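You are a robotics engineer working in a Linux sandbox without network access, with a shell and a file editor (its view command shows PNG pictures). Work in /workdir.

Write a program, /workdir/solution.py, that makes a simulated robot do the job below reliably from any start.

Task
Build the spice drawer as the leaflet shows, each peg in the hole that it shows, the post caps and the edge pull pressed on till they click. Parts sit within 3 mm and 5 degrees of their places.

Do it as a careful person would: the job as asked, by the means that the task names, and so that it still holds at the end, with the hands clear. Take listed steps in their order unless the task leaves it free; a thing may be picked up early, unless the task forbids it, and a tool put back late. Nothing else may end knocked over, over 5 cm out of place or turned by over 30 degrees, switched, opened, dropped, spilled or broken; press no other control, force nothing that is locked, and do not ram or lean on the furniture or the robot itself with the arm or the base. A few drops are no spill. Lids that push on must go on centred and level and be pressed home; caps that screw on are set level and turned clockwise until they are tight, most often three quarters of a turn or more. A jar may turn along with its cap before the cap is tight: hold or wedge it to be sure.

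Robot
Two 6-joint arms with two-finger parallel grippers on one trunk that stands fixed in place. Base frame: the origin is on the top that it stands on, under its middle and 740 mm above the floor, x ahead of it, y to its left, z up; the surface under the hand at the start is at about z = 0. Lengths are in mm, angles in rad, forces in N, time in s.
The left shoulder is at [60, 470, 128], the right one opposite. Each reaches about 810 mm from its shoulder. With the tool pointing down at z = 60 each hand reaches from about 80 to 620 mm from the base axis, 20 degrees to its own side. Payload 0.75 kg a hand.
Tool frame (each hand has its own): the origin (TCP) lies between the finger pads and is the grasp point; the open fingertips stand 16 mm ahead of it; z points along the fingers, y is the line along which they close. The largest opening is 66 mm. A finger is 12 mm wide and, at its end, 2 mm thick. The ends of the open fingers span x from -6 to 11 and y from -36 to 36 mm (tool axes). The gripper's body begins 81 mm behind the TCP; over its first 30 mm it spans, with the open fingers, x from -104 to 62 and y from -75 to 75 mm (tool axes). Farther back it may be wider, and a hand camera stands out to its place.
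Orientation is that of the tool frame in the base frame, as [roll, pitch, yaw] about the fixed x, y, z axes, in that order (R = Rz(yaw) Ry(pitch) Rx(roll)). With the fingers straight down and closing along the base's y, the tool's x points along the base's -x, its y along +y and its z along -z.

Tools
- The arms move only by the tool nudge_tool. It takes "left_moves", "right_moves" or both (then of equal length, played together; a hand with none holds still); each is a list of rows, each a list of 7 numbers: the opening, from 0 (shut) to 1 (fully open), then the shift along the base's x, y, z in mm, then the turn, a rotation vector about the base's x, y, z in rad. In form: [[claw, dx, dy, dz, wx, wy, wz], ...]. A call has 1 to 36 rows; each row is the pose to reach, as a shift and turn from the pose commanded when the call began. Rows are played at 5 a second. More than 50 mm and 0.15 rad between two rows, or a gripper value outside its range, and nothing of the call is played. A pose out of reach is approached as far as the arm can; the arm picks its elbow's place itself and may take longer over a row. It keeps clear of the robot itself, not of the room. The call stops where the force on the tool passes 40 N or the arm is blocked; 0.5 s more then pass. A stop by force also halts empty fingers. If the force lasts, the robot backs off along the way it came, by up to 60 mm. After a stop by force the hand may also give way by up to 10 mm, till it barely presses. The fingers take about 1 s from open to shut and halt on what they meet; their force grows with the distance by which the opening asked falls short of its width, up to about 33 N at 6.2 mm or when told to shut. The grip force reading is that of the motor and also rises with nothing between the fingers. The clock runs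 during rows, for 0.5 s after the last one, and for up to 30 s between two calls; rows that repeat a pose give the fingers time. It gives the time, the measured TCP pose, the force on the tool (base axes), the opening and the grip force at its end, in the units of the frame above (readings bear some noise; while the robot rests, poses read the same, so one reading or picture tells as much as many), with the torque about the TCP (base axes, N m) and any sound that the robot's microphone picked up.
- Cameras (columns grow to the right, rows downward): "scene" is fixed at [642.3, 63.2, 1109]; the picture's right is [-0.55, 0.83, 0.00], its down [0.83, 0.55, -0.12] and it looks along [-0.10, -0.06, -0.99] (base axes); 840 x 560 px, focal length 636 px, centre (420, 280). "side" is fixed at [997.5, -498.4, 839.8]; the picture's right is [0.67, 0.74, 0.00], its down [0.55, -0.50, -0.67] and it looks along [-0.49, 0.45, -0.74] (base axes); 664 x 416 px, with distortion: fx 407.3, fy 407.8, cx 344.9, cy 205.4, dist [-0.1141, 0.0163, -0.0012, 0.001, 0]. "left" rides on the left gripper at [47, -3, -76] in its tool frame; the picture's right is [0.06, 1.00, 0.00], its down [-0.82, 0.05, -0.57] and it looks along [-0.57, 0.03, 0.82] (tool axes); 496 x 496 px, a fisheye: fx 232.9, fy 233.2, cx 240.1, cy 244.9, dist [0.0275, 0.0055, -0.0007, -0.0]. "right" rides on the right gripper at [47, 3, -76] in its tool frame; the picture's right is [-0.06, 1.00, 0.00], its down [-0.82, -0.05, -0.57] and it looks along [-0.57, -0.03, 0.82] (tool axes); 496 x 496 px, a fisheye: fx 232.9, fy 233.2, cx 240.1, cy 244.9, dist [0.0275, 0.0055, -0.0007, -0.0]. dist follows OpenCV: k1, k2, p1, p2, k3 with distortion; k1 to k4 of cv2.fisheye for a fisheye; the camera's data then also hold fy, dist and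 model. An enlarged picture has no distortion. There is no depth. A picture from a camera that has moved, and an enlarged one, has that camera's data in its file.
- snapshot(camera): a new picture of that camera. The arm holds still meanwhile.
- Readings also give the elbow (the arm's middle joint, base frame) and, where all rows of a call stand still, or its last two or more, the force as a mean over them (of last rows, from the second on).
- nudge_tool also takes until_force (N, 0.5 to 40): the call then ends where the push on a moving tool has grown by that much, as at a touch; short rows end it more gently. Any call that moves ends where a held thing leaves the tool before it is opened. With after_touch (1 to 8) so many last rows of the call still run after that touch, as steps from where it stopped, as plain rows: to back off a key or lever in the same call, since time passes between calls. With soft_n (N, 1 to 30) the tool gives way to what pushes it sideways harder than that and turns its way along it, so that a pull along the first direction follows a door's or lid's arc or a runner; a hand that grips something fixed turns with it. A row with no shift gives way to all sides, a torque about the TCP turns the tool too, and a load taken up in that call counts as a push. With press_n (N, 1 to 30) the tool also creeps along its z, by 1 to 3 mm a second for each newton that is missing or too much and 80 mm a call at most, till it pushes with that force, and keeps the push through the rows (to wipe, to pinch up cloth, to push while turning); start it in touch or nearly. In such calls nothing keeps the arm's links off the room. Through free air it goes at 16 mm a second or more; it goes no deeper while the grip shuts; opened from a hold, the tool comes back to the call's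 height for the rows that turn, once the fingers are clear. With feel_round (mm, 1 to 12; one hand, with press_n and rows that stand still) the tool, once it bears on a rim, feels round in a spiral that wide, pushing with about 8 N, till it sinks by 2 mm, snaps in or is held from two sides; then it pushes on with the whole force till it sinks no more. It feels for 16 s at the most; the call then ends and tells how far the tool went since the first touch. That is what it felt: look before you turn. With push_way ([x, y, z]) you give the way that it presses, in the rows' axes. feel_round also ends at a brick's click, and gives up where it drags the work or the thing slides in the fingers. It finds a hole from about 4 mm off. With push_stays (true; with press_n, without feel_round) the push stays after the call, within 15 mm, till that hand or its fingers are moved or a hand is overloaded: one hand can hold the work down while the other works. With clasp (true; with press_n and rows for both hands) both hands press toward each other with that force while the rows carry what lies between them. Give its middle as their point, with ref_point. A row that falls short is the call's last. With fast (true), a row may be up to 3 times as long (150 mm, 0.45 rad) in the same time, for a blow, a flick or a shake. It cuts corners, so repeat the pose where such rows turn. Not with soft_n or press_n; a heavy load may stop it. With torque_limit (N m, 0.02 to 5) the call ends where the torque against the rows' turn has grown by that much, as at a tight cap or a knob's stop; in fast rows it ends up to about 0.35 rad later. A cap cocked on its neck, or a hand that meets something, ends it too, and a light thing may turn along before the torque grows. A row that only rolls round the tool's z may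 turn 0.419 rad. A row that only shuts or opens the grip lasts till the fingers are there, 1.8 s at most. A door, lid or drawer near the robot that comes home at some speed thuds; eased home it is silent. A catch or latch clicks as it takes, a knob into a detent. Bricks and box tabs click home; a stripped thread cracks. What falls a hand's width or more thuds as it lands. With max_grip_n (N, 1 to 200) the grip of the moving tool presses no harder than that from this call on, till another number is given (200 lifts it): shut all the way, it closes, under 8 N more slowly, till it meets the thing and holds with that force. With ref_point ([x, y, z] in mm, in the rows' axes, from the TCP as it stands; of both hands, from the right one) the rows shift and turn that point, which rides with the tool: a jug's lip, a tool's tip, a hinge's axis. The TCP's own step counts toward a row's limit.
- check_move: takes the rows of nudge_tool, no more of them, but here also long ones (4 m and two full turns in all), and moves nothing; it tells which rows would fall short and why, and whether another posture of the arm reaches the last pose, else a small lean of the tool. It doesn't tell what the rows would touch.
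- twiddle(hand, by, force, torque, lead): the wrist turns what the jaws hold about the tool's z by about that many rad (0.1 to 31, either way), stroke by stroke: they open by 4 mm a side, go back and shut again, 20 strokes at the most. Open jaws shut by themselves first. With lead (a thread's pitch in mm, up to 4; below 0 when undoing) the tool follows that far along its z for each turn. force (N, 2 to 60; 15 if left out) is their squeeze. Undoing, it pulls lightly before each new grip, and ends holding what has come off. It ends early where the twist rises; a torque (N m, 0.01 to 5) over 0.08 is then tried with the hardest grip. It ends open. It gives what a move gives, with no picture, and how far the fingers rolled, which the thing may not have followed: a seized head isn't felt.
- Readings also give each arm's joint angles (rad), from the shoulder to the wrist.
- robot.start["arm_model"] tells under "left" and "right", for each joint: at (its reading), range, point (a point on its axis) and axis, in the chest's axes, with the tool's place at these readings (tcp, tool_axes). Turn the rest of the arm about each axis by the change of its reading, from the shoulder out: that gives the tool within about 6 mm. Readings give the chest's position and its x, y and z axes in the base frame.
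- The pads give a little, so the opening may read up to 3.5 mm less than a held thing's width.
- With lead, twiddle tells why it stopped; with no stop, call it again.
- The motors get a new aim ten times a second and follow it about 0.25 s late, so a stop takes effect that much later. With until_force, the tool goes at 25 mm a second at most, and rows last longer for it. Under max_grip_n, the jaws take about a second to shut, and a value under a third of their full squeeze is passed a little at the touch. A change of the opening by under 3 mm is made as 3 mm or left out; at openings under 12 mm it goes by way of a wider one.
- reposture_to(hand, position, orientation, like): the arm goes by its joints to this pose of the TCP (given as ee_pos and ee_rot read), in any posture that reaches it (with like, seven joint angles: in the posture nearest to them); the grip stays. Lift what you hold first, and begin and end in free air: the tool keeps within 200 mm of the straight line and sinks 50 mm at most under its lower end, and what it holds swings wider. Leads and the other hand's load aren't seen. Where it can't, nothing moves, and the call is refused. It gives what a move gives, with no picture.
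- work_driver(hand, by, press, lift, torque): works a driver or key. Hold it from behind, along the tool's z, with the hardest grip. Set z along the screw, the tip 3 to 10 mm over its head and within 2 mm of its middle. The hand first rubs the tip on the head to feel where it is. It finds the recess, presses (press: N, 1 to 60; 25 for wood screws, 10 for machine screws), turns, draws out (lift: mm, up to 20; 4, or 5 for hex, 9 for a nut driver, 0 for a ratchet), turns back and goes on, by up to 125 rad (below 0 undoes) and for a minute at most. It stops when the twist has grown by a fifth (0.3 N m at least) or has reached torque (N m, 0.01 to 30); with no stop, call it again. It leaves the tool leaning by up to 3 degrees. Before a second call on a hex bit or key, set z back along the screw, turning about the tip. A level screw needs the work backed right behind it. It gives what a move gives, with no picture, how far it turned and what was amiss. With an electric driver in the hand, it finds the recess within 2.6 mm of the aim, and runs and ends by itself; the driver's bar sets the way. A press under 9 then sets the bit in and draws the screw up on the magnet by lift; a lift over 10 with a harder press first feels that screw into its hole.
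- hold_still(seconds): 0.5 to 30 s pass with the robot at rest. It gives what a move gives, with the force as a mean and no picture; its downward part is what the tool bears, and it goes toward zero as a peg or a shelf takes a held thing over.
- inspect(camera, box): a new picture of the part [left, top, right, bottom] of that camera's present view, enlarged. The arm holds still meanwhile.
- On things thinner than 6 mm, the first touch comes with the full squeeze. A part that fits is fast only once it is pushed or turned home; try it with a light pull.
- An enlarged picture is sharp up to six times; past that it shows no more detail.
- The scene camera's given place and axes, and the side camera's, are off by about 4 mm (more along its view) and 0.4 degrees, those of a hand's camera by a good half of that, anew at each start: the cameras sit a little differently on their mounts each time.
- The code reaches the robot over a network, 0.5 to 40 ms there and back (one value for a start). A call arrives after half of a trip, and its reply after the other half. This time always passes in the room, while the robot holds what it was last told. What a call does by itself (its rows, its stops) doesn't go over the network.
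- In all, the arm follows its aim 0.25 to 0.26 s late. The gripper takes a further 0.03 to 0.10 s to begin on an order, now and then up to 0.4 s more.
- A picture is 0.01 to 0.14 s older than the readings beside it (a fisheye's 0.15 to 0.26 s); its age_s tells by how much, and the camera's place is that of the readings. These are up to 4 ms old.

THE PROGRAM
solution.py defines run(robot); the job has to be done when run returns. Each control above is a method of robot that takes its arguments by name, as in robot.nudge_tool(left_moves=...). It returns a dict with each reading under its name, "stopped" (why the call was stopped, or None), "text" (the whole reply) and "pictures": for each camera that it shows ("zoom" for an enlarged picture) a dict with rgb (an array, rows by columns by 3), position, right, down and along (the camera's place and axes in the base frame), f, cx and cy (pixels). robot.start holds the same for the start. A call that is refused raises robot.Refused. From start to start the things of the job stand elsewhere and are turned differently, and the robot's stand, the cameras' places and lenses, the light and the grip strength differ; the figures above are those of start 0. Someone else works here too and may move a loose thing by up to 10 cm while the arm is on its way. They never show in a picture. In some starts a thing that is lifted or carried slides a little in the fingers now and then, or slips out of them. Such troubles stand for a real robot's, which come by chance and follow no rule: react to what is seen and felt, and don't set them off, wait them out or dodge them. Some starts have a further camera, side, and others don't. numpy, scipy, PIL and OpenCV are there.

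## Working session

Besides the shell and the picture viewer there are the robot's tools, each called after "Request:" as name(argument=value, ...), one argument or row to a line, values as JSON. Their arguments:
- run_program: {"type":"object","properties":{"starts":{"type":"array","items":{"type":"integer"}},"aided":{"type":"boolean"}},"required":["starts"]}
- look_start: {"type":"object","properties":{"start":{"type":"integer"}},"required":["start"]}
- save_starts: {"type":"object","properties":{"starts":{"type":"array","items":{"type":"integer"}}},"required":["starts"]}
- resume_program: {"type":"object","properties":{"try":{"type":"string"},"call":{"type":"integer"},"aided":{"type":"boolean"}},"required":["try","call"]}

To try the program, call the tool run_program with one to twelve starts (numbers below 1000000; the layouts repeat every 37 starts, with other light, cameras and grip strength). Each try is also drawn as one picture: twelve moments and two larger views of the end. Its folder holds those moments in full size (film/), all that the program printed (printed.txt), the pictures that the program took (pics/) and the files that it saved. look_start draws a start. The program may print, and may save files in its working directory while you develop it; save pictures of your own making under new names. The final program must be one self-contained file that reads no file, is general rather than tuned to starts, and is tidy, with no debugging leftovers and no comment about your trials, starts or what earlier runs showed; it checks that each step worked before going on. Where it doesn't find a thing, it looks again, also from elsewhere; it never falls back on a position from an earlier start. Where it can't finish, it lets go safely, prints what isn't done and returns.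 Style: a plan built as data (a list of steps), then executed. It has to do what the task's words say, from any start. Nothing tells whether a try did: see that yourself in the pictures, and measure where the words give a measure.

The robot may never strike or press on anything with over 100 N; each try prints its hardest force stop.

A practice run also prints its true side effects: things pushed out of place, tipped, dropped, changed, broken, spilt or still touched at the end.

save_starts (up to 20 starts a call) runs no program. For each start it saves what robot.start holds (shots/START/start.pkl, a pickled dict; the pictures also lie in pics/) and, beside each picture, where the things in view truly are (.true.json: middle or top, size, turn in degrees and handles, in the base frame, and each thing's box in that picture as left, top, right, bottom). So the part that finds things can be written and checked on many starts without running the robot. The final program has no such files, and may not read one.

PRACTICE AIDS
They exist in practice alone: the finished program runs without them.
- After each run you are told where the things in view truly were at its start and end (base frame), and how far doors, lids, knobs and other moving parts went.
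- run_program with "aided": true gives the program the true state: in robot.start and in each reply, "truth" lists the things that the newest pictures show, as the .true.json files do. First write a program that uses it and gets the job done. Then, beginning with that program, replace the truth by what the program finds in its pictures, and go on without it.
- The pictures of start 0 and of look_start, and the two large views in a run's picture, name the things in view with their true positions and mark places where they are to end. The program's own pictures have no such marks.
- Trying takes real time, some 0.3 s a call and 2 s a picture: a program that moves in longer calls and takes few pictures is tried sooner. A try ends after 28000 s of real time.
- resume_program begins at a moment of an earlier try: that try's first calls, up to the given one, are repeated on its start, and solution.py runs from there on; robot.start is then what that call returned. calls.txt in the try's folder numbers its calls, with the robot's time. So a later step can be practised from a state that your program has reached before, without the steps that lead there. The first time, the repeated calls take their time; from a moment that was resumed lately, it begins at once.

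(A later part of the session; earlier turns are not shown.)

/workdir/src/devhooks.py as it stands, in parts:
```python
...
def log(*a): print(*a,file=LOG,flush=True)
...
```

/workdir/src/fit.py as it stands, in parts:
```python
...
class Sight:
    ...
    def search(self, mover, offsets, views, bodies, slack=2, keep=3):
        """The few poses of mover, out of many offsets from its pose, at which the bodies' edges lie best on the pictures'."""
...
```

```bash
cd /workdir && cat > pk2.py <<'EOF'
import re,glob,sys,collections,numpy as np
D=collections.defaultdict(list)
def nums(s): return [float(x) for x in s.split()]
for f in sorted(sum([glob.glob('runs/%s*/log.txt'%p) for p in sys.argv[1:]],[])):
    s=open(f).read()
    for m in re.finditer(r'^STEP (\d+) the (.*?) at (\(.*?\)).*?(?=^STEP|\Z)',s,re.S|re.M):
        name=m.group(2)
        if 'panel' not in name and 'divider' not in name: continue
        L=[l for l in m.group(0).split('\n') if re.match(r'   (felt|look|lined|lower)|SNAG|TROUBLE',l)]
        stage=0; ledges=[80,80] if 'panel' in name else [70,70,52.5,52.5]
        for i,l in enumerate(L):
            if l.startswith(('SNAG','TROUBLE')): stage=0
            if l.startswith('   felt') and stage<len(ledges):
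                v=nums(re.search(r'\[(.*?)\]',l).group(1)); z=v[2]
                prev=nums(re.search(r'\[(.*?)\]',L[i-1]).group(1))
                if i+1<len(L) and L[i+1].startswith('   look'): z=nums(re.search(r'\[(.*?)\]',L[i+1]).group(1))[2]
                ok=z<ledges[stage]-2.5
                D[name,stage].append((v[1],prev[1],ok)); stage+=ok
for k in sorted(D):
    v=np.array(D[k]); ok=v[:,2]>0
    print(k,'ok %d mean %.2f sd %.2f (before %.2f)'%(ok.sum(),v[ok,0].mean(),v[ok,0].std(),v[ok,1].mean()),'| miss %d'%(~ok).sum(),np.sort(v[~ok,0]))
EOF
./py pk2.py 037 040 041
```

```text
('back panel', 0) ok 10 mean -0.41 sd 0.51 (before -0.46) | miss 5 [-1.2  0.6  1.7  1.8  1.8]
('back panel', 1) ok 10 mean -0.43 sd 0.75 (before 0.21) | miss 4 [-0.8 -0.6 -0.3 -0.1]
("caps laid out\n  #44 fit scene 0.91/823 [504.6   4.4  22.    0.    0.    4. ]\n  follow drawer bottom 0.91 [0. 0. 0. 0. 0. 0.] from home [ 0. -0.  0.  0.  0. -0.]\n route 4.7 [550.3 361.4  27.1] [('l', array([ 0. ,  3.5, 10.7]), 'h-90 p0.92 r0')]\n  #45 hand l drawer 0.83/251 cap 0.72/197 [ 0.3 -2.3  0.1 -1.6  0.  -0.9] caml [-1.1 -1.2 -2.4  0.2 -0.   0.3]\n  marks cap [-0.  -7.5]\n  #46 hand l drawer 0.81/219 cap 0.69/217 [ 0.1 -0.3  0.1 -0.7  0.   0.3] caml [ 0.4  0.3  0.  -0.1 -0.1  0.1]\n  closed l 27.5 off [ 0.8  0.4  0.7  0.1  0.  -0.3] F 33.3\n  #47 fit scene 0.91/823 [504.6   4.4  22.    0.    0.    4. ]\n  follow drawer bottom 0.91 [-0. -0.  0.  0.  0. -0.] from home [ 0. -0.  0.  0.  0. -0.]\n route 4.7 [474.9  -2.1  30.1] [('r', array([-0. , -3.5, 10.7]), 'h90 p0.92 r0')]\n  #48 hand r drawer 0.90/450 cap 0.78/190 [-2.9  1.6  0.1  0.6 -0.   0.1] camr [ 1.1 -0.7 -0.6 -0.  -0.1 -0.1]\n  marks cap [ -0.  -15.6]\n  #49 hand r drawer 0.88/387 cap 0.77/216 [0.  0.5 0.  0.3 0.  0.2] camr [-0.4  0.1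  0.2  0.   0.  -0. ]\n  closed r 27.5 off [ 0.4  1.7  1.1 -0.2  0.3 -0.4] F 32.6\n  #50 fit scene 0.91/823 [504.6   4.4  22.    0.    0.    4. ]\n  follow drawer bottom 0.91 [-0. -0.  0.  0.  0.  0.] from home [ 0. -0.  0.  0.  0. -0.]\n route 4.7 [550.4 307.1  27.1] [('l', array([ 0. ,  3.5, 10.7]), 'h-90 p0.92 r0')]\n  #51 hand l drawer 0.85/281 cap 0.79/195 [ 0.6 -2.9 -0.  -0.3  0.  -0.2] caml [-0.4 -1.5 -2.2  0.2 -0.2  0.3]\n  marks cap [-0.  -7.7]\n   miss l [-0.8 -3.3 -1.5] [-7.  0.  4. -0. -6.  5.]\n  #52 hand l drawer 0.79/231 cap 0.08/218 [ 0.   0.6 -0.   0.2 -0.  -0.1] caml [ 0.8  0.1  0.3 -0.1  0.1  0. ]\nTROUBLE the cap isn't where it was call 127\n  #53 at the trouble\n  #54 fit scene 0.91/823 [504.6   4.4  22.    0.    0.    4. ]\n  follow drawer bottom 0.91 [0. 0. 0. 0. 0. 0.] from home [ 0. -0.  0.  0.  0. -0.]\n  #55 fit scene 0.49/1612 [ 541.8 -330.6    9.     0.     0.     0. ]\n  follow rack 0.49 [-0.  0. -0. -0. -0.  0.] \n  #56 fit scene 0.79/1640 [510.6 280.   19.    0.    0.    0.1]\n  follow tray 0.79 [0. 0. 0. 0. 0. 0.] \n  #57 above long 0.42/315 [ 0.3  0.1 -0.   0.   0.  -0.3] err[16.2  4.8  0. ] oak 0.59/335 [ 0.3 -0.  -0.  -0.   0.  -0. ] err[17.6  5.1 -0. ]\n  #58 above cap 0.64/124 [ 0.  -0.1 -0.  -0.   0.   0. ] cap 0.62/123 [ 0.1  0.1 -0.  -0.   0.  -0. ] post 0.90/118 [-0.  -0.  -0.   0.  -0.   0.1] err[0.5 4.7 0.1] post 0.91/114 [-0.  0. -0.  0. -0.  0.] err[0.3 4.9 0.2] post 0.90/114 [-0.   0.1 -0.   0.1  0.   0.1] err[0.2 5.  0.2] post 0.91/120 [ 0.   0.  -0.   0.1 -0.   0.1] err[0.2 5.2 0.2] edge 0.79/315 [ 0.2 -0.2 -0.  -0.  -0.  -0.1] peg 0.71/88 [-0.1 -0.   0.   0.  -0.  -0. ] err[ 0.2  4.7 -0.1] peg 0.72/87 [-0.  -0.1 -0.   0.  -0.  -0. ] err[ 0.1  4.8 -0.1] cap 0.00/123 [-0. -0. -0. -0. -0.  0.]\n  #59 above cap 0.55/143 [ 0.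  -0.2  0.   0.  -0.  -0.1] back 0.78/393 [ 0.  0. -0. -0.  0.  0.] err[96.6 24.8  0.5] ribbed 0.91/326 [ 0.  0. -0. -0. -0.  0.] err[-3.   4.4  1.1] plain 0.91/322 [ 0.1  0.  -0.   0.   0.   0. ] err[-99.  24.  -0.] short 0.81/207 [-0.1  0.2  0.   0.2 -0.  -0.1] err[-48.8 -29.5   0.1]\n  #60 above short 0.87/179 [ 0.3 -0.  -0.  -0.   0.  -0. ] err[1.  4.6 0.1] peg 0.74/85 [ 0.1  0.1 -0.   0.   0.1 -0. ] err[ 0.5  5.  -0.9]\n  #61 above peg 0.66/167 [ 0.1  0.1 -0.  -0.  -0.  -0. ] err[-0.5  4.8 -0.9]\n  #62 fit scene 0.45/429 [ 625.9 -396.5    9.    -0.2    0.3  -89.9]\n  #63 fit scene 0.65/322 [ 625.9 -363.5    9.     0.2    0.2   90. ]\n  #64 fit scene 0.43/382 [ 626.  -421.8    9.    -0.4    0.9   90.3]\n  #65 fit scene 0.36/441 [ 626.  -431.     9.    -0.8   -0.2  -89.7]\n  #66 fit scene 0.59/358 [ 626.  -354.2    9.    -0.6   -0.2  -89.8]\n  marks long divider [ -7.7 -19.1]\n  #67 fit scene 0.28/60 [ 403.3 -433.    14.3   67.8  -73.7  -74.9]\n  #68 fit scene 0.22/64 [ 406.5 -434.7   14.3   75.6   57.4   57.3]\n  #69 fit scene 0.50/135 [597.9 353.2  33.5  80.6  20.9  17.9]\n  #70 fit scene 0.60/117 [ 593.8  361.5   33.2   21.3 -113.8 -110.2]\n  #71 fit scene 0.57/105 [ 407.  -449.9    8.1    0.2    0.6   32.5]\n  marks cap [-14.7  -0. ]\n  #72 fit scene 0.91/823 [504.6   4.4  22.    0.    0.    4. ]\n  follow drawer bottom 0.91 [-0.  0.  0.  0.  0. -0.] from home [ 0. -0.  0.  0.  0. -0.]\n route 6.1 [550.6 199.   27.1] [('l', array([ 0. ,  1.3, 11.7]), 'h-90 p0.52 r0')]\n  #73 hand l drawer 0.64/515 cap 0.78/219 [ 0.2 -0.3 -0.1 -0.4 -0.  -0.2] caml [-0.5 -1.2 -2.2  0.  -0.   0.2]\n  marks cap [ -0.  -27.5]\n  #74 hand l drawer 0.75/390 cap 0.78/213 [ 0.1 -0.3 -0.1 -0.7 -0.  -0.1] caml [ 0.7 -0.9  0.6 -0.2 -0.1 -0. ]\n  closed l 27.5 off [ 0.4 -2.7  0.1  0.2  0.2  0.4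] F 32.8\n  #75 fit scene 0.91/823 [504.6   4.4  22.    0.    0.    4. ]\n  follow drawer bottom 0.91 [0. 0. 0. 0. 0. 0.] from home [ 0. -0.  0.  0.  0. -0.]\n route 6.2 [474.9  -2.1  30.1] [('r', array([-0. , -1.3, 11.7]), 'h90 p0.52 r0')]\n  #76 hand r drawer 0.86/393 cap 0.88/201 [-0.3  0.7 -0.1 -0.   0.   0.6] camr [ 0.8 -0.9 -0.8 -0.1 -0.2  0. ]\n  marks cap [ -0.  -20.1]\n  #77 hand r drawer 0.88/320 cap 0.89/208 [ 0.1  0.3 -0.1  0.3  0.   0. ] camr [-0.6  0.3 -0.1  0.1  0.1  0. ]\n  closed r 27.7 off [ 2.7  1.2 -0.1 -0.5  0.5 -0.1] F 32.8\n  #78 fit scene 0.91/823 [504.6   4.4  22.    0.    0.    4. ]\n  follow drawer bottom 0.91 [-0.  0.  0.  0.  0.  0.] from home [ 0. -0.  0.  0.  0. -0.]\n== checkpoint 01 call 192 robot time 317.2 real 474 cpu 101\nSTEP 1 the peg", 0) ok 1 mean -0.20 sd 0.00 (before 0.00) | miss 0 []
('drawer within reach\n  stance [-29.5 -13.   -0.   -0.   -0.   -0.1] 5.8 room 10.0 as is 13.3\n  pinch left 0.1 [-39.6 148.  -10. ] [ 0.  -3.9 -9.2]\n  pinch right 3.2 [   9.6 -148.   -10. ] [ -1.   -0.2 -10. ]\n  #126 hand l drawer 0.82/238 caml [-0.9 -0.6 -0.1 -0.4 -0.1 -0. ]\n  #127 hand r drawer 0.86/268 camr [-0.6  0.2 -0.1 -0.   0.2  0.1]\n  tips [array([-39.3, 143.5, -11.4]), array([   9.1, -150.4,  -12.2])] [array([-3.2,  5. ,  0.3]), array([ -9.8, -10. ,   2.5])] [array([0., 0., 0.]), array([0., 0., 0.])]\n  tips [array([-40. , 143.9, -12.2]), array([  10. , -149.9,  -12.2])] [array([-4.1,  9.9,  0.6]), array([ -7.1, -14. ,   1.9])] [array([0., 0., 0.]), array([0., 0., 0.])]\n  tips [array([-40.3, 143.9, -13.4]), array([  10.1, -150. ,  -12.2])] [array([ 2.2, 10.9,  1.5]), array([ -4.5, -11.7,   4.6])] [array([0., 0., 0.]), array([0., 0., 0.])]\n  tips [array([-37.3, 146.2, -15.5]), array([  14.5, -146.4,  -11.2])] [array([ 6.9,  5.9, -3.1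]), array([ 9.8, -3.6, -1. ])] [array([0., 0., 0.]), array([0., 0., 0.])]\n  slid 0.2 [ 3.6  3.  -0.   0.   0.   0.4]\n  tips [array([-38.9, 145.2, -15.6]), array([  11.9, -145.1,   -7.9])] [array([ 6.2,  7.6, -3.2]), array([ 9.8, -2. ,  0.6])] [array([-0.3, -0.3,  0. ]), array([-2.2, -1.4,  0. ])]\n  slid 0.5 [ 1.5  3.1 -0.   0.   0.   0.3]\n  tips [array([-38.8, 143.6, -15.6]), array([  11.7, -145.3,   -6.4])] [array([ 5.4,  7.3, -2.6]), array([10. , -3. ,  2.4])] [array([ 0. , -1.2,  0. ]), array([-3.2, -2.2,  0. ])]\n  slid 0.8 [ 1.5  2.2  0.  -0.   0.   0.3]\n  tips [array([-39.8, 142.2, -15.5]), array([  12.3, -145.8,   -5.7])] [array([ 6.4,  6.5, -3.1]), array([ 9. , -3.6,  1.6])] [array([ 0.2, -1.7,  0. ]), array([-3.2, -2.2,  0. ])]\n  slid 1 [ 1.2  1.4  0.  -0.   0.   0.6]\n  believed [ 1.2  1.4  0.  -0.   0.   0.6]\n  #128 fit scene 0.85/1291 [460.8 -56.5  22.    0.    0.    0.9]\n  #129 fit scene 0.85/1255 [460.8 -56.5  22.   -0.    0.    0.9]\n  #130 fit scene 0.85/1217 [460.7 -56.5  22.    0.    0.    0.9]\n  #131 fit scene 0.85/1289 [460.8 -56.5  22.    0.    0.    0.9]\n  #132 fit scene 0.86/1265 [460.8 -56.5  22.   -0.    0.    0.9]\n  follow drawer bottom 0.86 [ 9.4 -0.4  0.  -0.   0.   2. ] from home [-19.  -11.8  -0.   -0.    0.    2.6]\n  #133 fit scene 0.84/2503 [ 526.6 -336.1    9.     0.     0.    -0.2]\n  follow rack 0.84 [-0. -0. -0.  0.  0. -0.] \n  #134 fit scene 0.80/1215 [513.7 274.6  19.    0.   -0.   -0.2]\n  follow tray 0.80 [-0.  0. -0.  0. -0. -0.] \n  #135 above back 0.88/356 [-0.1 -0.1 -0.  -0.1  0.  -0. ] err[ 1.6 -0.5 -0. ] ribbed 0.84/349 [ 0.  -0.1 -0.  -0.1  0.   0. ] err[ 1.6 -0.8 -0. ] plain 0.95/255 [ 0.1  0.  -0.   0.1 -0.   0. ] err[ 1.1 -1.  -0. ] long 0.87/290 [-0.2  0.  -0.   0.1 -0.   0. ] err[ 1.7 -1.4  0. ] short 0.68/169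 [-0.   0.  -0.   0.1 -0.   0. ] err[ 1.1 -1.6 -0. ] short 0.74/166 [-0.   0.  -0.   0.1  0.   0.1] err[ 1.7 -1.3 -0. ]\n  #136 above cap 0.80/257 [-0.   0.4  0.  -0.   0.   0.1] cap 0.76/257 [-0.   0.  -0.   0.   0.   0.1] edge 0.77/647 [ 0.2  0.2  0.  -0.   0.   0. ]\n  #137 above cap 0.58/116 [-1.1 -0.4  0.   0.  -0.   0.1] cap 0.61/107 [-1.4  2.4 -0.  -0.  -0.  -0. ] oak 0.82/414 [-0.  -0.1 -0.  -0.  -0.  -0. ] err[ 1.1 -0.4  0.6]\n  #138 above post 0.88/144 [ 0.1 -0.3  0.  -0.   0.  -0.1] err[2.6 0.  0.2] post 0.88/140 [-0.2 -0.1  0.   0.  -0.  -0.2] err[ 1.7 -0.1  0.2] post 0.88/107 [ 0.5 -0.1  0.  -0.   0.   0.1] err[ 2.8 -0.4  0.2] post 0.87/98 [-0.1  0.  -0.  -0.   0.1 -0.2] err[ 1.7 -0.8  0.1] peg 0.74/70 [-0.5  0.2  0.  -0.  -0.   0. ] err[ 2.2 -0.4 -0.1] peg 0.74/72 [-0.3  0.2  0.  -0.   0.   0. ] err[ 2.1 -0.2 -0.1] peg 0.74/70 [-0.3  0.3  0.  -0.  -0.  -0. ] err[ 2.9 -0.6 -0.1] peg 0.71/73 [-0.3 -0.4  0.   0.  -0.   0. ] err[ 2.7  0.  -0.1]\n  seen [10.6  1.1  0.  -0.   0.   2.6]\n  stance [-10.6  -0.6  -0.    0.   -0.   -2.6] 5.7 room 10.0 as is 6.4\n  pinch left 0.1 [-29.4 148.  -10. ] [ 0.  -3.9 -9.2]\n  pinch right 3.5 [  -0.6 -148.   -10. ] [-2.  -0.  -9.8]\n  #139 hand l drawer 0.86/236 caml [-1.6 -1.4 -0.3 -0.5  0.   0.1]\n  #140 hand r drawer 0.69/289 camr [-0.3  0.2  0.2 -0.  -0.1  0.1]\n  tips [array([-29.5, 143.6, -11.3]), array([   1.5, -146.9,   -8.6])] [array([-3.5,  5.5,  0. ]), array([-5.7, -7.7,  3.4])] [array([0., 0., 0.]), array([0., 0., 0.])]\n  tips [array([-29. , 143.9, -12.1]), array([   1.7, -146.8,   -8.7])] [array([-1.6,  8.5,  1.2]), array([ -4.5, -11.3,   5.1])] [array([0., 0., 0.]), array([0., 0., 0.])]\n  tips [array([-31.5, 143.3, -15.7]), array([   1.8, -146.9,   -8.7])] [array([-2.4, 14.5,  1.5]), array([ -5.9, -12. ,   4.6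])] [array([0., 0., 0.]), array([0., 0., 0.])]\n  tips [array([-30.6, 143.2, -15.7]), array([   5.4, -146.5,   -8.9])] [array([ 0. , 10.8, -1.3]), array([ 6.5, -7.5, -0.1])] [array([0., 0., 0.]), array([0., 0., 0.])]\n  slid 0.2 [ 1.  0.  0.  0. -0.  1.]\n  tips [array([-29.5, 143. , -15.7]), array([   6.1, -144.8,   -6.9])] [array([2.4, 9.5, 1.5]), array([10.3, -4.7, -1.6])] [array([ 0.3, -0.1,  0. ]), array([-1.4, -0.6,  0. ])]\n  slid 0.5 [2.  0.7 0.  0.  0.  1. ]\n  tips [array([-28.3, 142.8, -15.7]), array([   4.3, -143.7,   -4.8])] [array([3.7, 8.1, 1.5]), array([ 9.9, -3.2,  1.6])] [array([ 0.5, -0.3,  0. ]), array([-3.2, -1.5,  0. ])]\n  slid 0.8 [1.7 1.1 0.  0.  0.  0.5]\n  tips [array([-29.1, 143. , -16. ]), array([   3.5, -143.5,   -4.1])] [array([ 2.5,  8.4, -0.6]), array([10.6, -3.6,  2.3])] [array([ 0.5, -0.5,  0. ]), array([-3.5, -1.7,  0. ])]\n  slid 1 [ 0.9  1.3  0.   0.  -0.   0.5]\n  believed [ 0.9  1.3  0.   0.  -0.   0.5]\n  #141 fit scene 0.85/1291 [460.6 -56.7  22.    0.    0.    0.9]\n  #142 fit scene 0.85/1255 [460.6 -56.7  22.    0.    0.    0.9]\n  #143 fit scene 0.84/1218 [460.6 -56.7  22.   -0.    0.    0.9]\n  #144 fit scene 0.85/1291 [460.6 -56.6  22.    0.    0.    0.9]\n  #145 fit scene 0.85/1263 [460.6 -56.7  22.   -0.    0.    0.9]\n  follow drawer bottom 0.85 [ 9.6 -0.4  0.  -0.   0.   2.2] from home [-19.2 -12.   -0.   -0.    0.    2.7]\n  #146 fit scene 0.83/2460 [ 526.6 -336.1    9.     0.     0.    -0.2]\n  follow rack 0.83 [ 0. -0. -0.  0.  0. -0.] \n  #147 fit scene 0.80/1215 [513.6 274.6  19.    0.   -0.   -0.2]\n  follow tray 0.80 [-0. -0. -0.  0. -0.  0.] \n  #148 above back 0.89/350 [-0.  -0.1 -0.  -0.1  0.  -0. ] err[ 1.6 -0.5 -0. ] ribbed 0.81/335 [-1.8  0.1 -0.  -0.1 -0.1  0. ] err[ 0.8 -1.  -0. ] plain 0.95/248 [ 0.   0.1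 -0.   0.  -0.  -0. ] err[ 1.1 -1.  -0. ] long 0.87/285 [-0.1  0.  -0.   0.1 -0.   0. ] err[ 1.7 -1.5  0. ] short 0.68/169 [ 0.   0.1 -0.   0.1 -0.  -0. ] err[ 1.1 -1.6 -0. ] short 0.72/160 [-0.   0.1 -0.   0.1  0.  -0. ] err[ 1.7 -1.4 -0. ]\n  #149 above cap 0.80/257 [ 0.   0.  -0.  -0.   0.   0.1] cap 0.76/257 [ 0.1  0.4  0.  -0.   0.   0.2] edge 0.75/647 [ 0.  0. -0. -0.  0. -0.]\n  #150 above cap 0.59/116 [-0.1 -0.   0.   0.  -0.  -0. ] cap 0.61/107 [-0.1  0.5 -0.   0.  -0.   0. ] oak 0.81/414 [ 0.1 -0.  -0.  -0.   0.   0. ] err[ 1.2 -0.5  0.6]\n  #151 above post 0.88/144 [ 0.1 -0.2  0.   0.   0.  -0. ] err[ 2.4 -0.2  0.2] post 0.88/140 [-0.  -0.1  0.   0.  -0.  -0.2] err[ 1.6 -0.3  0.2] post 0.84/107 [ 0.4 -0.2  0.  -0.1  0.   0.1] err[ 2.7 -0.5  0.2] post 0.88/98 [-0.  -0.  -0.  -0.   0.  -0.2] err[ 1.7 -0.9  0.1] peg 0.77/70 [-0.6  0.2  0.  -0.  -0.   0. ] err[ 2.   0.4 -0.1] peg 0.73/72 [-0.3  0.3  0.  -0.  -0.   0. ] err[ 2.  -0.4 -0.1] peg 0.76/70 [-0.4  0.3  0.  -0.  -0.   0. ] err[ 2.7 -0.8 -0.1] peg 0.78/73 [-0.2 -0.5  0.   0.  -0.  -0. ] err[ 2.5 -0.1 -0.1]\n  seen [10.5  0.9  0.  -0.   0.   2.7]\n  stance [-0.5 -0.6  0.   0.  -0.  -5.7] 5.2 room 10.0 as is 6.2\n  pinch left 0.1 [-17.4 148.  -10. ] [ 0.  -3.9 -9.2]\n  pinch right 3.1 [ -62.6 -148.   -10. ] [ 1.9  3.4 -9.2]\n  #152 hand l drawer 0.84/238 caml [-1.3 -1.4  0.1 -0.5 -0.1  0. ]\n  #153 hand r drawer 0.69/151 camr [ 1.7  1.1 -1.9  0.   0.  -0.4]\n  tips [array([-17.4, 143.5, -10.7]), array([ -61.2, -149.4,  -10.8])] [array([-2.1,  4.7,  1. ]), array([ -4.3, -13.1,   4.2])] [array([0., 0., 0.]), array([0., 0., 0.])]\n  tips [array([-17.6, 143.5, -12.3]), array([ -60.5, -148.6,  -10.5])] [array([-1.2,  8.5,  0.9]), array([ -3.8, -15.2,   3.1])] [array([0., 0., 0.]), array([0., 0., 0.])]\n  tips [array([-19.5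, 143.1, -16.2]), array([ -59.5, -147.7,  -10.2])] [array([-0.3, 13.1,  2.8]), array([ 0.7, -9.1,  1.8])] [array([0., 0., 0.]), array([0., 0., 0.])]\n  tips [array([-21.3, 143.3, -16.1]), array([ -59.1, -147.6,  -10. ])] [array([-3.4, 14.5,  0.5]), array([  3.1, -10.7,  -0.6])] [array([0., 0., 0.]), array([0., 0., 0.])]\n  slid 0.2 [-1.2  1.  -0.   0.   0.   0.9]\n  tips [array([-20. , 143.5, -16.1]), array([ -61.9, -145.8,  -10. ])] [array([-6.4, 15.3, -1.6]), array([  1.1, -10.8,   0.9])] [array([ 1.1, -0.9,  0. ]), array([-0.4, -0.2,  0. ])]\n  slid 0.5 [-1.9  1.4  0.  -0.  -0.   0.1]\n  tips [array([-19.1, 142.3, -15.9]), array([ -60.9, -146.9,  -10. ])] [array([-5.6, 16.5,  1.1]), array([  1.6, -10.4,  -0.4])] [array([ 2.1, -1.8,  0. ]), array([-0.1, -0.4,  0. ])]\n  slid 0.8 [-1.   0.3 -0.  -0.   0.   0.1]\n  tips [array([-19.2, 141.8, -15.9]), array([ -58.3, -147.6,   -9.1])] [array([-6. , 14.9, -1. ]), array([  0.4, -10.3,  -0.2])] [array([ 2.5, -2.2,  0. ]), array([ 0.1, -0.4,  0. ])]\n  slid 1 [ 0.2  0.1  0.  -0.   0.   0.7]\n  believed [ 0.2  0.1  0.  -0.  -0.   0.7]\n  #154 fit scene 0.87/1324 [459.3 -58.2  22.    0.    0.   -4.7]\n  follow drawer bottom 0.87 [-1.  -1.1  0.  -0.  -0.  -0.6] from home [-20.4 -13.5  -0.   -0.   -0.   -3. ]\n  #155 fit scene 0.84/2429 [ 526.6 -336.     9.     0.     0.    -0.2]\n  follow rack 0.84 [-0.   0.1 -0.  -0.   0.  -0. ] \n  #156 fit scene 0.81/1215 [513.6 274.6  19.    0.   -0.   -0.2]\n  follow tray 0.81 [-0. -0. -0.  0. -0. -0.] \n  #157 above back 0.89/350 [ 0.  -0.1 -0.  -0.1  0.  -0. ] err[ 1.5 -0.5 -0. ] ribbed 0.83/331 [-0.4 -0.  -0.  -0.  -0.  -0. ] err[ 0.8 -0.5 -0. ] plain 0.96/245 [-0.  0. -0.  0. -0. -0.] err[ 1.1 -0.9 -0. ] long 0.86/281 [-0.1 -0.  -0.   0.  -0.  -0.1] err[ 1.7 -1.5  0. ] short 0.68/168 [-0.1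 -0.  -0.   0.  -0.   0. ] err[ 1.1 -1.6 -0. ] short 0.73/160 [-0.1  0.  -0.   0.   0.   0. ] err[ 1.7 -1.4 -0. ]\n  #158 above cap 0.80/257 [ 0.  0. -0. -0. -0.  0.] cap 0.74/257 [ 0.   0.  -0.  -0.   0.   0.1] edge 0.75/647 [ 0.  0. -0. -0.  0.  0.]\n  #159 above cap 0.60/116 [-0.  0.  0.  0. -0. -0.] cap 0.60/107 [-0.1  0.1  0.   0.   0.   0.1] oak 0.82/414 [-0. -0. -0. -0. -0.  0.] err[ 1.2 -0.4  0.6]\n  #160 above post 0.91/155 [ 0.3 -0.   0.   0.   0.  -0.1] err[2.8 0.2 0.2] post 0.92/154 [-0.  -0.2  0.   0.  -0.  -0.2] err[2.  0.1 0.2] post 0.86/108 [ 0.3  0.3  0.  -0.   0.   0.2] err[ 3.1 -0.1  0.2] post 0.88/109 [ 0.1 -0.2 -0.  -0.1 -0.1  0. ] err[ 1.6 -0.7  0.1] peg 0.77/76 [-0.4  0.3  0.  -0.  -0.   0. ] err[ 2.4  0.3 -0.1] peg 0.75/76 [-0.2  0.2  0.   0.   0.   0. ] err[ 2.7  0.3 -0.1] peg 0.80/74 [ 0.   0.4  0.  -0.   0.   0. ] err[ 2.2 -0.4 -0.1] peg 0.72/75 [-0.2 -0.3  0.   0.  -0.   0. ] err[ 2.9 -0.  -0.1]\n  seen [-0.7 -1.   0.  -0.  -0.   0. ]\n== checkpoint 10 call 707 robot time 1078.9 real 1174 cpu 166\nSTEP 10 the ribbed side panel', 0) ok 1 mean 1.80 sd 0.00 (before -0.30) | miss 0 []
< truncated lines 5-21 >
....4, -11.2]), array([  28. , -148.2,   -2.8])] [array([-0.8, 10.4, -1. ]), array([  0.3, -12.5,   9.6])] [array([-1.8, -1. ,  0. ]), array([-1.8, -1.6,  0. ])]\n  slid 1 [ 1.9 -0.6 -0.  -0.   0.  -0.2]\n  believed [ 1.9 -0.6 -0.   0.   0.  -0.2]\n  #158 fit scene 0.79/1191 [488.4 -17.9  22.    0.    0.   22.6]\n  #159 fit scene 0.78/1194 [488.4 -17.9  22.    0.    0.   22.6]\n  #160 fit scene 0.79/1207 [488.4 -17.9  22.    0.    0.   22.6]\n  #161 fit scene 0.78/1181 [488.4 -17.9  22.    0.    0.   22.6]\n  #162 fit scene 0.78/1191 [488.3 -17.9  22.    0.   -0.   22.6]\n  follow drawer bottom 0.79 [11.3 -3.8 -0.   0.  -0.  -2.3] from home [-17.7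 -21.2  -0.    0.   -0.   18.5]\n  #163 fit scene 0.52/1440 [ 541.8 -330.7    9.     0.     0.     0.1]\n  follow rack 0.52 [ 0.  -0.1 -0.   0.  -0.   0. ] \n  #164 fit scene 0.83/1105 [510. 280.  19.   0.   0.   0.]\n  follow tray 0.83 [-0.  -0.1  0.   0.   0.   0. ] \n  #165 above oak 0.53/537 [ 0.3 -0.  -0.  -0.   0.   0. ] err[17.7  5.3 -0. ]\n  #166 above cap 0.74/113 [-1.4  1.2  0.   0.  -0.  -0.1] cap 0.50/115 [-0.2 -0.1  0.   0.  -0.  -0. ] back 0.81/320 [-0.1 -0.1 -0.  -0.  -0.  -0. ] err[96.7 24.7  0.5] ribbed 0.93/268 [ 0.2 -0.  -0.  -0.   0.  -0. ] err[-3.   4.6  1.1] plain 0.91/270 [-0.1 -0.   0.  -0.  -0.   0. ] err[-99.1  23.9  -0. ] short 0.88/167 [-0.1  0.2  0.   0.2 -0.  -0. ] err[-48.9 -29.6   0.1]\n  #167 above cap 0.66/234 [-0.1 -0.  -0.  -0.  -0.  -0. ] edge 0.74/587 [ 0.  -0.1 -0.   0.  -0.   0.2]\n  #168 above post 0.86/126 [ 0.2 -0.2  0.  -0.   0.   0.2] err[1.3 3.9 0.2] post 0.91/105 [-0.1 -0.   0.  -0.   0.   0.1] err[0.7 4.5 0.2] post 0.91/97 [-0.1  0.4  0.  -0.1 -0.1 -0. ] err[0.7 4.4 0.2] post 0.87/81 [-0.5  0.1  0.   0.  -0.1  0.2] err[0.7 4.2 0.2] peg 0.73/65 [-0.3  0.1  0.   0.  -0.  -0. ] err[ 0.6  3.7 -0.1] peg 0.74/63 [-0.2  0.5  0.  -0.  -0.   0. ] err[ 0.3  3.9 -0.1] peg 0.73/62 [-0.5  0.1  0.   0.  -0.   0. ] err[ 0.8  4.6 -0.1] peg 0.73/64 [-0.3 -0.4  0.   0.  -0.   0. ] err[ 0.3  4.9 -0.1]\n  #169 above short 0.84/252 [ 0.  0. -0.  0.  0.  0.] err[1.  4.6 0.1] long 0.65/436 [ 0.1  0.  -0.   0.   0.   0. ] err[ 51.6 -28.4  -0. ]\n  #170 above cap 0.30/195 [-0.  -0.5 -0.  -0.   0.  -0. ]\n  #171 fit scene 0.21/112 [ 410.1 -446.3   14.3   62.5  -78.6  -79.3]\n  #172 fit scene 0.26/119 [ 407.4 -452.    14.4   75.2   58.1   59.7]\n  #173 fit scene 0.55/139 [596.9 352.9  33.6  80.4  22.9  17. ]\n  #174 fit scene 0.55/104 [ 593.1  361.4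   33.3   21.1 -112.6 -109.3]\n  #175 fit scene 0.62/121 [ 404.3 -451.6    8.2    0.3   -0.5   32.7]\n  marks cap [ -0.  -18.2]\n  seen [13.2 -4.4 -0.   0.  -0.  -2.5]\n  stance [ -8.8  14.9  -0.   -0.    0.  -36.5] 11.6 room 10.0 as is 34.2\n  pinch left 0.3 [  0. 148. -10.] [ 0.  -3.9 -9.2]\n  pinch right 2.1 [ -80. -148.  -10.] [-1.7  1.  -9.8]\n  #176 hand l drawer 0.86/278 caml [ 0.2 -1.7 -0.2 -0.7 -0.  -0.2]\n  #177 hand r drawer 0.95/368 camr [-0.6  0.6 -0.4  0.1  0.   0.3]\n  tips [array([  0.1, 143.8, -12.9]), array([ -78.3, -148.1,  -10.6])] [array([-5.3,  7.1,  0.1]), array([-3.2, -5.5,  1.9])] [array([0., 0., 0.]), array([0., 0., 0.])]\n  tips [array([  0.9, 143.8, -13. ]), array([ -78.3, -148.1,  -10.6])] [array([-4.7,  9.2,  1.2]), array([-0.3, -8.4,  4.2])] [array([0., 0., 0.]), array([0., 0., 0.])]\n  tips [array([  0.8, 143.4, -15.2]), array([ -78.3, -148.2,  -10.5])] [array([-9.1, 14.9,  1.3]), array([  2.7, -10.4,   0.9])] [array([0., 0., 0.]), array([0., 0., 0.])]\n  tips [array([ -8.4, 139.3, -14.9]), array([ -71.2, -154.8,   -5.2])] [array([-7.7, 10.3,  0.3]), array([10.9, -8.9,  2. ])] [array([0., 0., 0.]), array([0., 0., 0.])]\n  slid 0.2 [-1.3 -3.5  0.   0.   0.   3.1]\n  tips [array([ -1.3, 139.8, -15. ]), array([ -67.4, -156.5,   -0.8])] [array([-7.6, 11.1,  0.2]), array([  9.4, -12.4,   8. ])] [array([1.2, 0.4, 0. ]), array([-2.1, -0. ,  0. ])]\n  slid 0.5 [ 4.2 -4.5  0.  -0.   0.   2.6]\n  tips [array([  1.3, 142.4, -14.3]), array([ -68. , -155.3,   -0.7])] [array([-4.1, 10.5,  1.3]), array([  6.5, -15.1,  10.3])] [array([1. , 1.4, 0. ]), array([-3.9,  0.2,  0. ])]\n  slid 0.8 [ 5.2 -2.9  0.  -0.   0.   2.1]\n  tips [array([  1.3, 146.1, -14.1]), array([ -75.9, -148.6,   -1. ])] [array([-2.4, 10.8, -0.1]), array([  3.9, -12.6,   6.3])] [array([0.5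, 2.1, 0. ]), array([-3.9,  0.6,  0. ])]\n  slid 1 [ 1.4  1.2 -0.  -0.   0.   0.5]\n  believed [ 1.4  1.2  0.  -0.  -0.   0.5]\n  #178 fit scene 0.79/1599 [476.9  -6.2  22.    0.    0.   -8.6]\n  follow drawer bottom 0.79 [ 0.6  0.6  0.   0.  -0.   4.8] from home [-28.4  -8.7  -0.    0.   -0.  -12.7]\n  #179 fit scene 0.50/1423 [ 541.9 -330.6    9.     0.    -0.     0.1]\n  follow rack 0.50 [ 0.1  0.1 -0.   0.  -0.   0. ] \n  #180 fit scene 0.83/1125 [510. 280.  19.   0.   0.   0.]\n  follow tray 0.83 [ 0.  0.  0.  0.  0. -0.] \n  #181 above oak 0.54/519 [-0.1  0.1  0.  -0.   0.  -0. ] err[17.7  5.2 -0. ]\n  #182 above cap 0.74/113 [-0.2  0.2  0.   0.  -0.  -0.1] cap 0.44/115 [-1.4  0.   0.   0.  -0.   0.1] back 0.80/319 [ 0.  0.  0. -0.  0.  0.] err[98.6 24.8  0.5] ribbed 0.93/268 [ 0.1  0.  -0.  -0.   0.   0. ] err[-3.1  4.7  1.1] plain 0.56/240 [ 0.4 -0.5 -0.   0.2  0.   0. ] err[-98.4  24.3  -0. ] short 0.89/167 [ 0.1  0.2 -0.   0.2 -0.  -0. ] err[-49.  -29.5   0. ] cap 0.49/105 [ 0.5  0.7 -0.  -0.   0.  -0.2]\n  #183 above cap 0.65/234 [-0.  -0.  -0.  -0.  -0.   0.1] edge 0.74/587 [-0. -0. -0. -0. -0.  0.]\n  #184 above post 0.92/163 [ 0.4  0.   0.  -0.1  0.  -0. ] err[0.9 4.5 0.2] post 0.87/160 [-0.2 -0.4  0.   0.   0.  -0.4] err[0.5 4.6 0.2] post 0.82/122 [ 0.1  0.1  0.  -0.1 -0.   0.1] err[0.6 4.3 0.2] post 0.87/122 [-0.5 -0.1  0.   0.1 -0.  -0.1] err[0.9 4.  0.2] peg 0.77/86 [-0.4 -0.2  0.   0.  -0.   0. ] err[ 0.7  4.8 -0.1] peg 0.74/82 [-0.1  0.4  0.   0.  -0.   0. ] err[ 0.3  4.5 -0.1] peg 0.71/84 [-0.5  0.1  0.   0.  -0.1  0. ] err[ 0.8  4.1 -0.1] peg 0.74/82 [-0.4 -0.2  0.   0.   0.  -0. ] err[ 1.2  4.7 -0.1]\n  #185 above short 0.81/253 [-0.  0. -0.  0.  0. -0.] err[1.  4.6 0.1] long 0.64/430 [-0. -0. -0.  0. -0. -0.] err[ 51.6 -28.5  -0. ]\n  #186 fit scene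 0.48/113 [597.1 353.   33.5  80.5  22.3  17.5]\n  #187 fit scene 0.57/103 [ 593.1  361.2   33.3   20.8 -113.5 -108.8]\n  #188 fit scene 0.37/135 [ 308.8 -485.5   14.1   50.1   92.2   89.6]\n  #189 fit scene 0.38/136 [ 293.7 -503.5   14.3   81.7  -46.7  -44.9]\n  #190 fit scene 0.78/142 [595.2 355.7  27.   -2.    1.5  23.5]\n  marks cap [ -0.  -23.7]\n  seen [ 1.9  1.8  0.   0.  -0.   5.3]\n  stance [-2.1 -1.7 -0.  -0.   0.  -8.3] 12.5 room 8.6 as is 33.2\n  pinch left 0.2 [ -6.7 148.  -10. ] [ 0.7 -3.8 -9.2]\n  pinch right 1.2 [ -48.3 -148.   -10. ] [ -0.2   1.  -10. ]\n  #191 hand l drawer 0.82/232 caml [ 0.2 -1.6 -0.8 -0.3  0.   0.1]\n  #192 hand r drawer 0.78/291 camr [ 6.2 -0.9  1.6 -0.4 -1.4  0.1]\n  tips [array([ -5.9, 144.4, -11.8]), array([ -47.3, -146.4,  -12.2])] [array([-3.1,  6. , -0.6]), array([-6.3, -8.8,  1. ])] [array([0., 0., 0.]), array([0., 0., 0.])]\n  tips [array([ -5.4, 144.5, -11.7]), array([ -47.3, -146.4,  -12.2])] [array([-3.4, 10.3, -0.3]), array([ -5.4, -11.2,   5.9])] [array([0., 0., 0.]), array([0., 0., 0.])]\n  tips [array([ -5.2, 144.8, -13.4]), array([ -47.1, -146.5,  -12.2])] [array([ 1.6, 12.7,  1.1]), array([ -8.5, -15.5,   7.7])] [array([0., 0., 0.]), array([0., 0., 0.])]\n  tips [array([ -9.6, 144.3, -14.7]), array([ -42.5, -147.3,  -12.3])] [array([-5.4, 16. ,  1.6]), array([ 3.1, -9. ,  0.1])] [array([0., 0., 0.]), array([0., 0., 0.])]\n  slid 0.2 [ 0.2  0.2  0.   0.  -0.   1.8]\n  tips [array([ -9.1, 143.7, -15.5]), array([ -38.2, -148.9,  -11.7])] [array([-7.7, 15.7,  1.1]), array([ 3.6, -8.4, -0.4])] [array([ 1.5, -1. ,  0. ]), array([-1. , -0.1,  0. ])]\n  slid 0.5 [ 2.6 -0.5  0.   0.   0.   2.5]\n  tips [array([ -6.3, 142.3, -14.7]), array([ -41.2, -149.9,  -11. ])] [array([-5.2, 12.3, -2.1]), array([  2.4, -11.1,   1.3])] [array([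 2.8, -1.8,  0. ]), array([-2.8, -0.1,  0. ])]\n  slid 0.8 [ 2.5 -2.2  0.  -0.   0.   1.4]\n  tips [array([ -5.3, 144. , -14.7]), array([ -43.7, -148.3,  -10.5])] [array([-4.4, 14.5, -0.3]), array([  4.5, -11.3,   3.4])] [array([ 2.9, -1.5,  0. ]), array([-3.6,  0.6,  0. ])]\n  slid 1 [ 1.8 -0.8  0.  -0.   0.   0.7]\n  believed [ 1.8 -0.8  0.  -0.  -0.   0.7]\n  #193 fit scene 0.81/1599 [474.9  -7.9  22.    0.    0.  -14. ]\n  follow drawer bottom 0.81 [-1.4  0.7  0.   0.   0.   2.2] from home [-30.4 -10.2  -0.    0.    0.  -18.1]\n  #194 fit scene 0.51/1426 [ 542.  -330.7    9.     0.    -0.     0.1]\n  follow rack 0.51 [ 0.1 -0.1 -0.   0.  -0.  -0. ] \n  #195 fit scene 0.83/1123 [510. 280.  19.   0.   0.   0.]\n  follow tray 0.83 [-0. -0.  0.  0.  0. -0.] \n  #196 above oak 0.54/519 [ 0.1  0.1  0.  -0.   0.   0. ] err[17.7  5.3 -0. ]\n  #197 above cap 0.76/113 [-0.   0.  -0.   0.  -0.  -0.2] back 0.80/319 [ 0. -0. -0.  0.  0. -0.] err[98.6 24.8  0.5] ribbed 0.93/268 [-0. -0. -0. -0. -0.  0.] err[-3.1  4.6  1.1] plain 0.56/242 [ 0.1  0.1 -0.   0.2  0.  -0. ] err[-98.4  24.5  -0. ] short 0.90/166 [-0.   0.1 -0.   0.1 -0.   0. ] err[-49.  -29.6   0. ] cap 0.44/95 [-0.1  0.3  0.  -0.  -0.  -0.2]\n  #198 above cap 0.66/234 [-0.  -0.  -0.   0.  -0.  -0.1] edge 0.74/587 [ 0. -0. -0. -0. -0.  0.]\n  #199 above post 0.88/181 [ 0.  -0.   0.  -0.   0.   0.1] err[0.1 4.5 0.2] post 0.93/175 [ 0.1 -0.1  0.   0.   0.1 -0.1] err[1.  3.9 0.2] post 0.80/135 [ 0.2  0.2  0.  -0.1 -0.  -0.1] err[0.4 4.4 0.2] post 0.91/137 [-0.2 -0.2  0.   0.   0.   0.1] err[0.5 4.7 0.2] peg 0.75/91 [-0.4  0.   0.   0.   0.   0. ] err[ 1.   4.3 -0.1] peg 0.73/91 [-0.2  0.4  0.   0.  -0.   0. ] err[ 0.5  4.4 -0.1] peg 0.71/92 [-0.5  0.   0.   0.1 -0.  -0. ] err[ 0.5  4.7 -0.1] peg 0.72/93 [-0.3 -0.2  0.  -0.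   0.  -0. ] err[ 0.9  4.4 -0.1]\n  #200 above short 0.84/250 [-0.4  0.  -0.   0.  -0.  -0. ] err[1.  4.2 0.1] long 0.65/426 [-0.  0. -0.  0. -0.  0.] err[ 51.6 -28.5  -0. ]\n  #201 above cap 0.72/238 [-0.2 -0.  -0.  -0.  -0.  -0.4]\n  #202 fit scene 0.35/72 [ 404.2 -435.9   14.2   70.8  -73.   -73.1]\n  #203 fit scene 0.18/112 [ 405.7 -452.1   14.3   77.1   57.3   57.3]\n  #204 fit scene 0.41/132 [ 309.4 -485.3   14.1   43.   101.6   97.5]\n  #205 fit scene 0.32/134 [ 296.6 -498.    14.2   85.5  -35.1  -35. ]\n  #206 fit scene 0.43/74 [ 407.  -448.7    8.1   -0.6   -0.    28.4]\n  #207 fit scene 0.32/101 [ 424.5 -440.7   14.2   74.    59.2   58.6]\n  #208 fit scene 0.20/108 [ 416.2 -441.7   14.3   60.5  -79.9  -79.9]\n  #209 fit scene 0.36/135 [ 298.8 -494.7   14.3   45.3  100.3  102.2]\n  #210 fit scene 0.34/134 [ 296.7 -502.3   14.2   85.8  -35.   -34.1]\n  #211 fit scene 0.49/75 [ 407.4 -448.5    8.1   -1.2    0.9   28.2]\n  #212 fit scene 0.34/102 [ 424.3 -440.6   14.3   73.2   59.9   59.4]\n  #213 fit scene 0.43/94 [ 424.7 -437.5   14.2   60.5  -79.1  -82.7]\n  #214 fit scene 0.32/134 [ 301.6 -497.5   14.2   41.   102.7  102.9]\n  #215 fit scene 0.35/134 [ 296.3 -502.    14.2   86.4  -34.4  -34.4]\n  #216 fit scene 0.43/74 [ 407.3 -448.5    8.1   -0.8    0.6   28.3]\n  #217 fit scene 0.29/75 [ 403.7 -436.8   14.2   69.2  -72.   -74.2]\n  #218 fit scene 0.33/85 [ 426.7 -434.1   14.2   76.7   57.1   55.6]\n  #219 fit scene 0.34/135 [ 298.7 -494.6   14.3   43.3  100.5  102.1]\n  #220 fit scene 0.35/133 [ 296.7 -498.1   14.3   84.8  -35.7  -35.4]\n  #221 fit scene 0.50/71 [ 411.3 -446.3    8.1    0.3    0.3   28.9]\n  marks cap [ -0. -22.]\n  seen [ 0.4 -0.2  0.   0.   0.   2.9]\n== checkpoint 10 call 807 robot time 1184.0 real 1663 cpu 247\nSTEP 10 the ribbed side panel',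 1) ok 1 mean 1.20 sd 0.00 (before -0.50) | miss 1 [2.6]
('drawer within reach\n  stance [0. 0. 0. 0. 0. 0.] 4.8 room 9.9 as is 4.8\n== checkpoint 10 call 808 robot time 1225.6 real 1533 cpu 211\nSTEP 10 the ribbed side panel', 0) ok 1 mean 0.40 sd 0.00 (before -0.80) | miss 0 []
('drawer within reach\n  stance [0. 0. 0. 0. 0. 0.] 4.8 room 9.9 as is 4.8\n== checkpoint 10 call 808 robot time 1225.6 real 1533 cpu 211\nSTEP 10 the ribbed side panel', 1) ok 1 mean 0.40 sd 0.00 (before 0.40) | miss 0 []
('long divider', 0) ok 11 mean -0.13 sd 0.68 (before -0.15) | miss 2 [-0.4 -0. ]
('long divider', 1) ok 11 mean -0.25 sd 0.39 (before 0.23) | miss 0 []
('long divider', 2) ok 10 mean 0.36 sd 0.66 (before 0.04) | miss 2 [-0.1  0. ]
('long divider', 3) ok 10 mean 0.13 sd 0.52 (before -0.01) | miss 0 []
('oak front panel', 0) ok 13 mean -0.89 sd 0.81 (before -0.78) | miss 32 [-0.9 -0.8 -0.5 -0.5 -0.4 -0.4 -0.3 -0.2 -0.2 -0.1 -0.   0.2  0.4  0.4
  0.5  0.6  0.6  0.6  0.6  0.7  0.7  0.9  0.9  0.9  0.9  1.   1.   1.
  1.2  1.3  1.3  1.7]
('oak front panel', 1) ok 13 mean -0.74 sd 0.73 (before 0.08) | miss 8 [-1.  -0.9 -0.8 -0.7 -0.5 -0.4 -0.3 -0.1]
('plain side panel', 0) ok 11 mean 0.15 sd 0.71 (before 0.04) | miss 2 [-0.7  0. ]
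('plain side panel', 1) ok 11 mean -0.33 sd 0.57 (before 0.22) | miss 3 [1.8 2.  2.1]
('ribbed side panel', 0) ok 2 mean -0.60 sd 0.40 (before 0.05) | miss 0 []
('ribbed side panel', 1) ok 2 mean -0.90 sd 0.00 (before 0.30) | miss 1 [1.6]
('short divider', 0) ok 19 mean 0.08 sd 0.75 (before -0.03) | miss 1 [1.6]
('short divider', 1) ok 19 mean 0.23 sd 0.64 (before 0.10) | miss 0 []
('short divider', 2) ok 19 mean -0.24 sd 0.95 (before 0.17) | miss 0 []
('short divider', 3) ok 18 mean -0.19 sd 0.48 (before 0.02) | miss 2 [-2.1  1.3]
```

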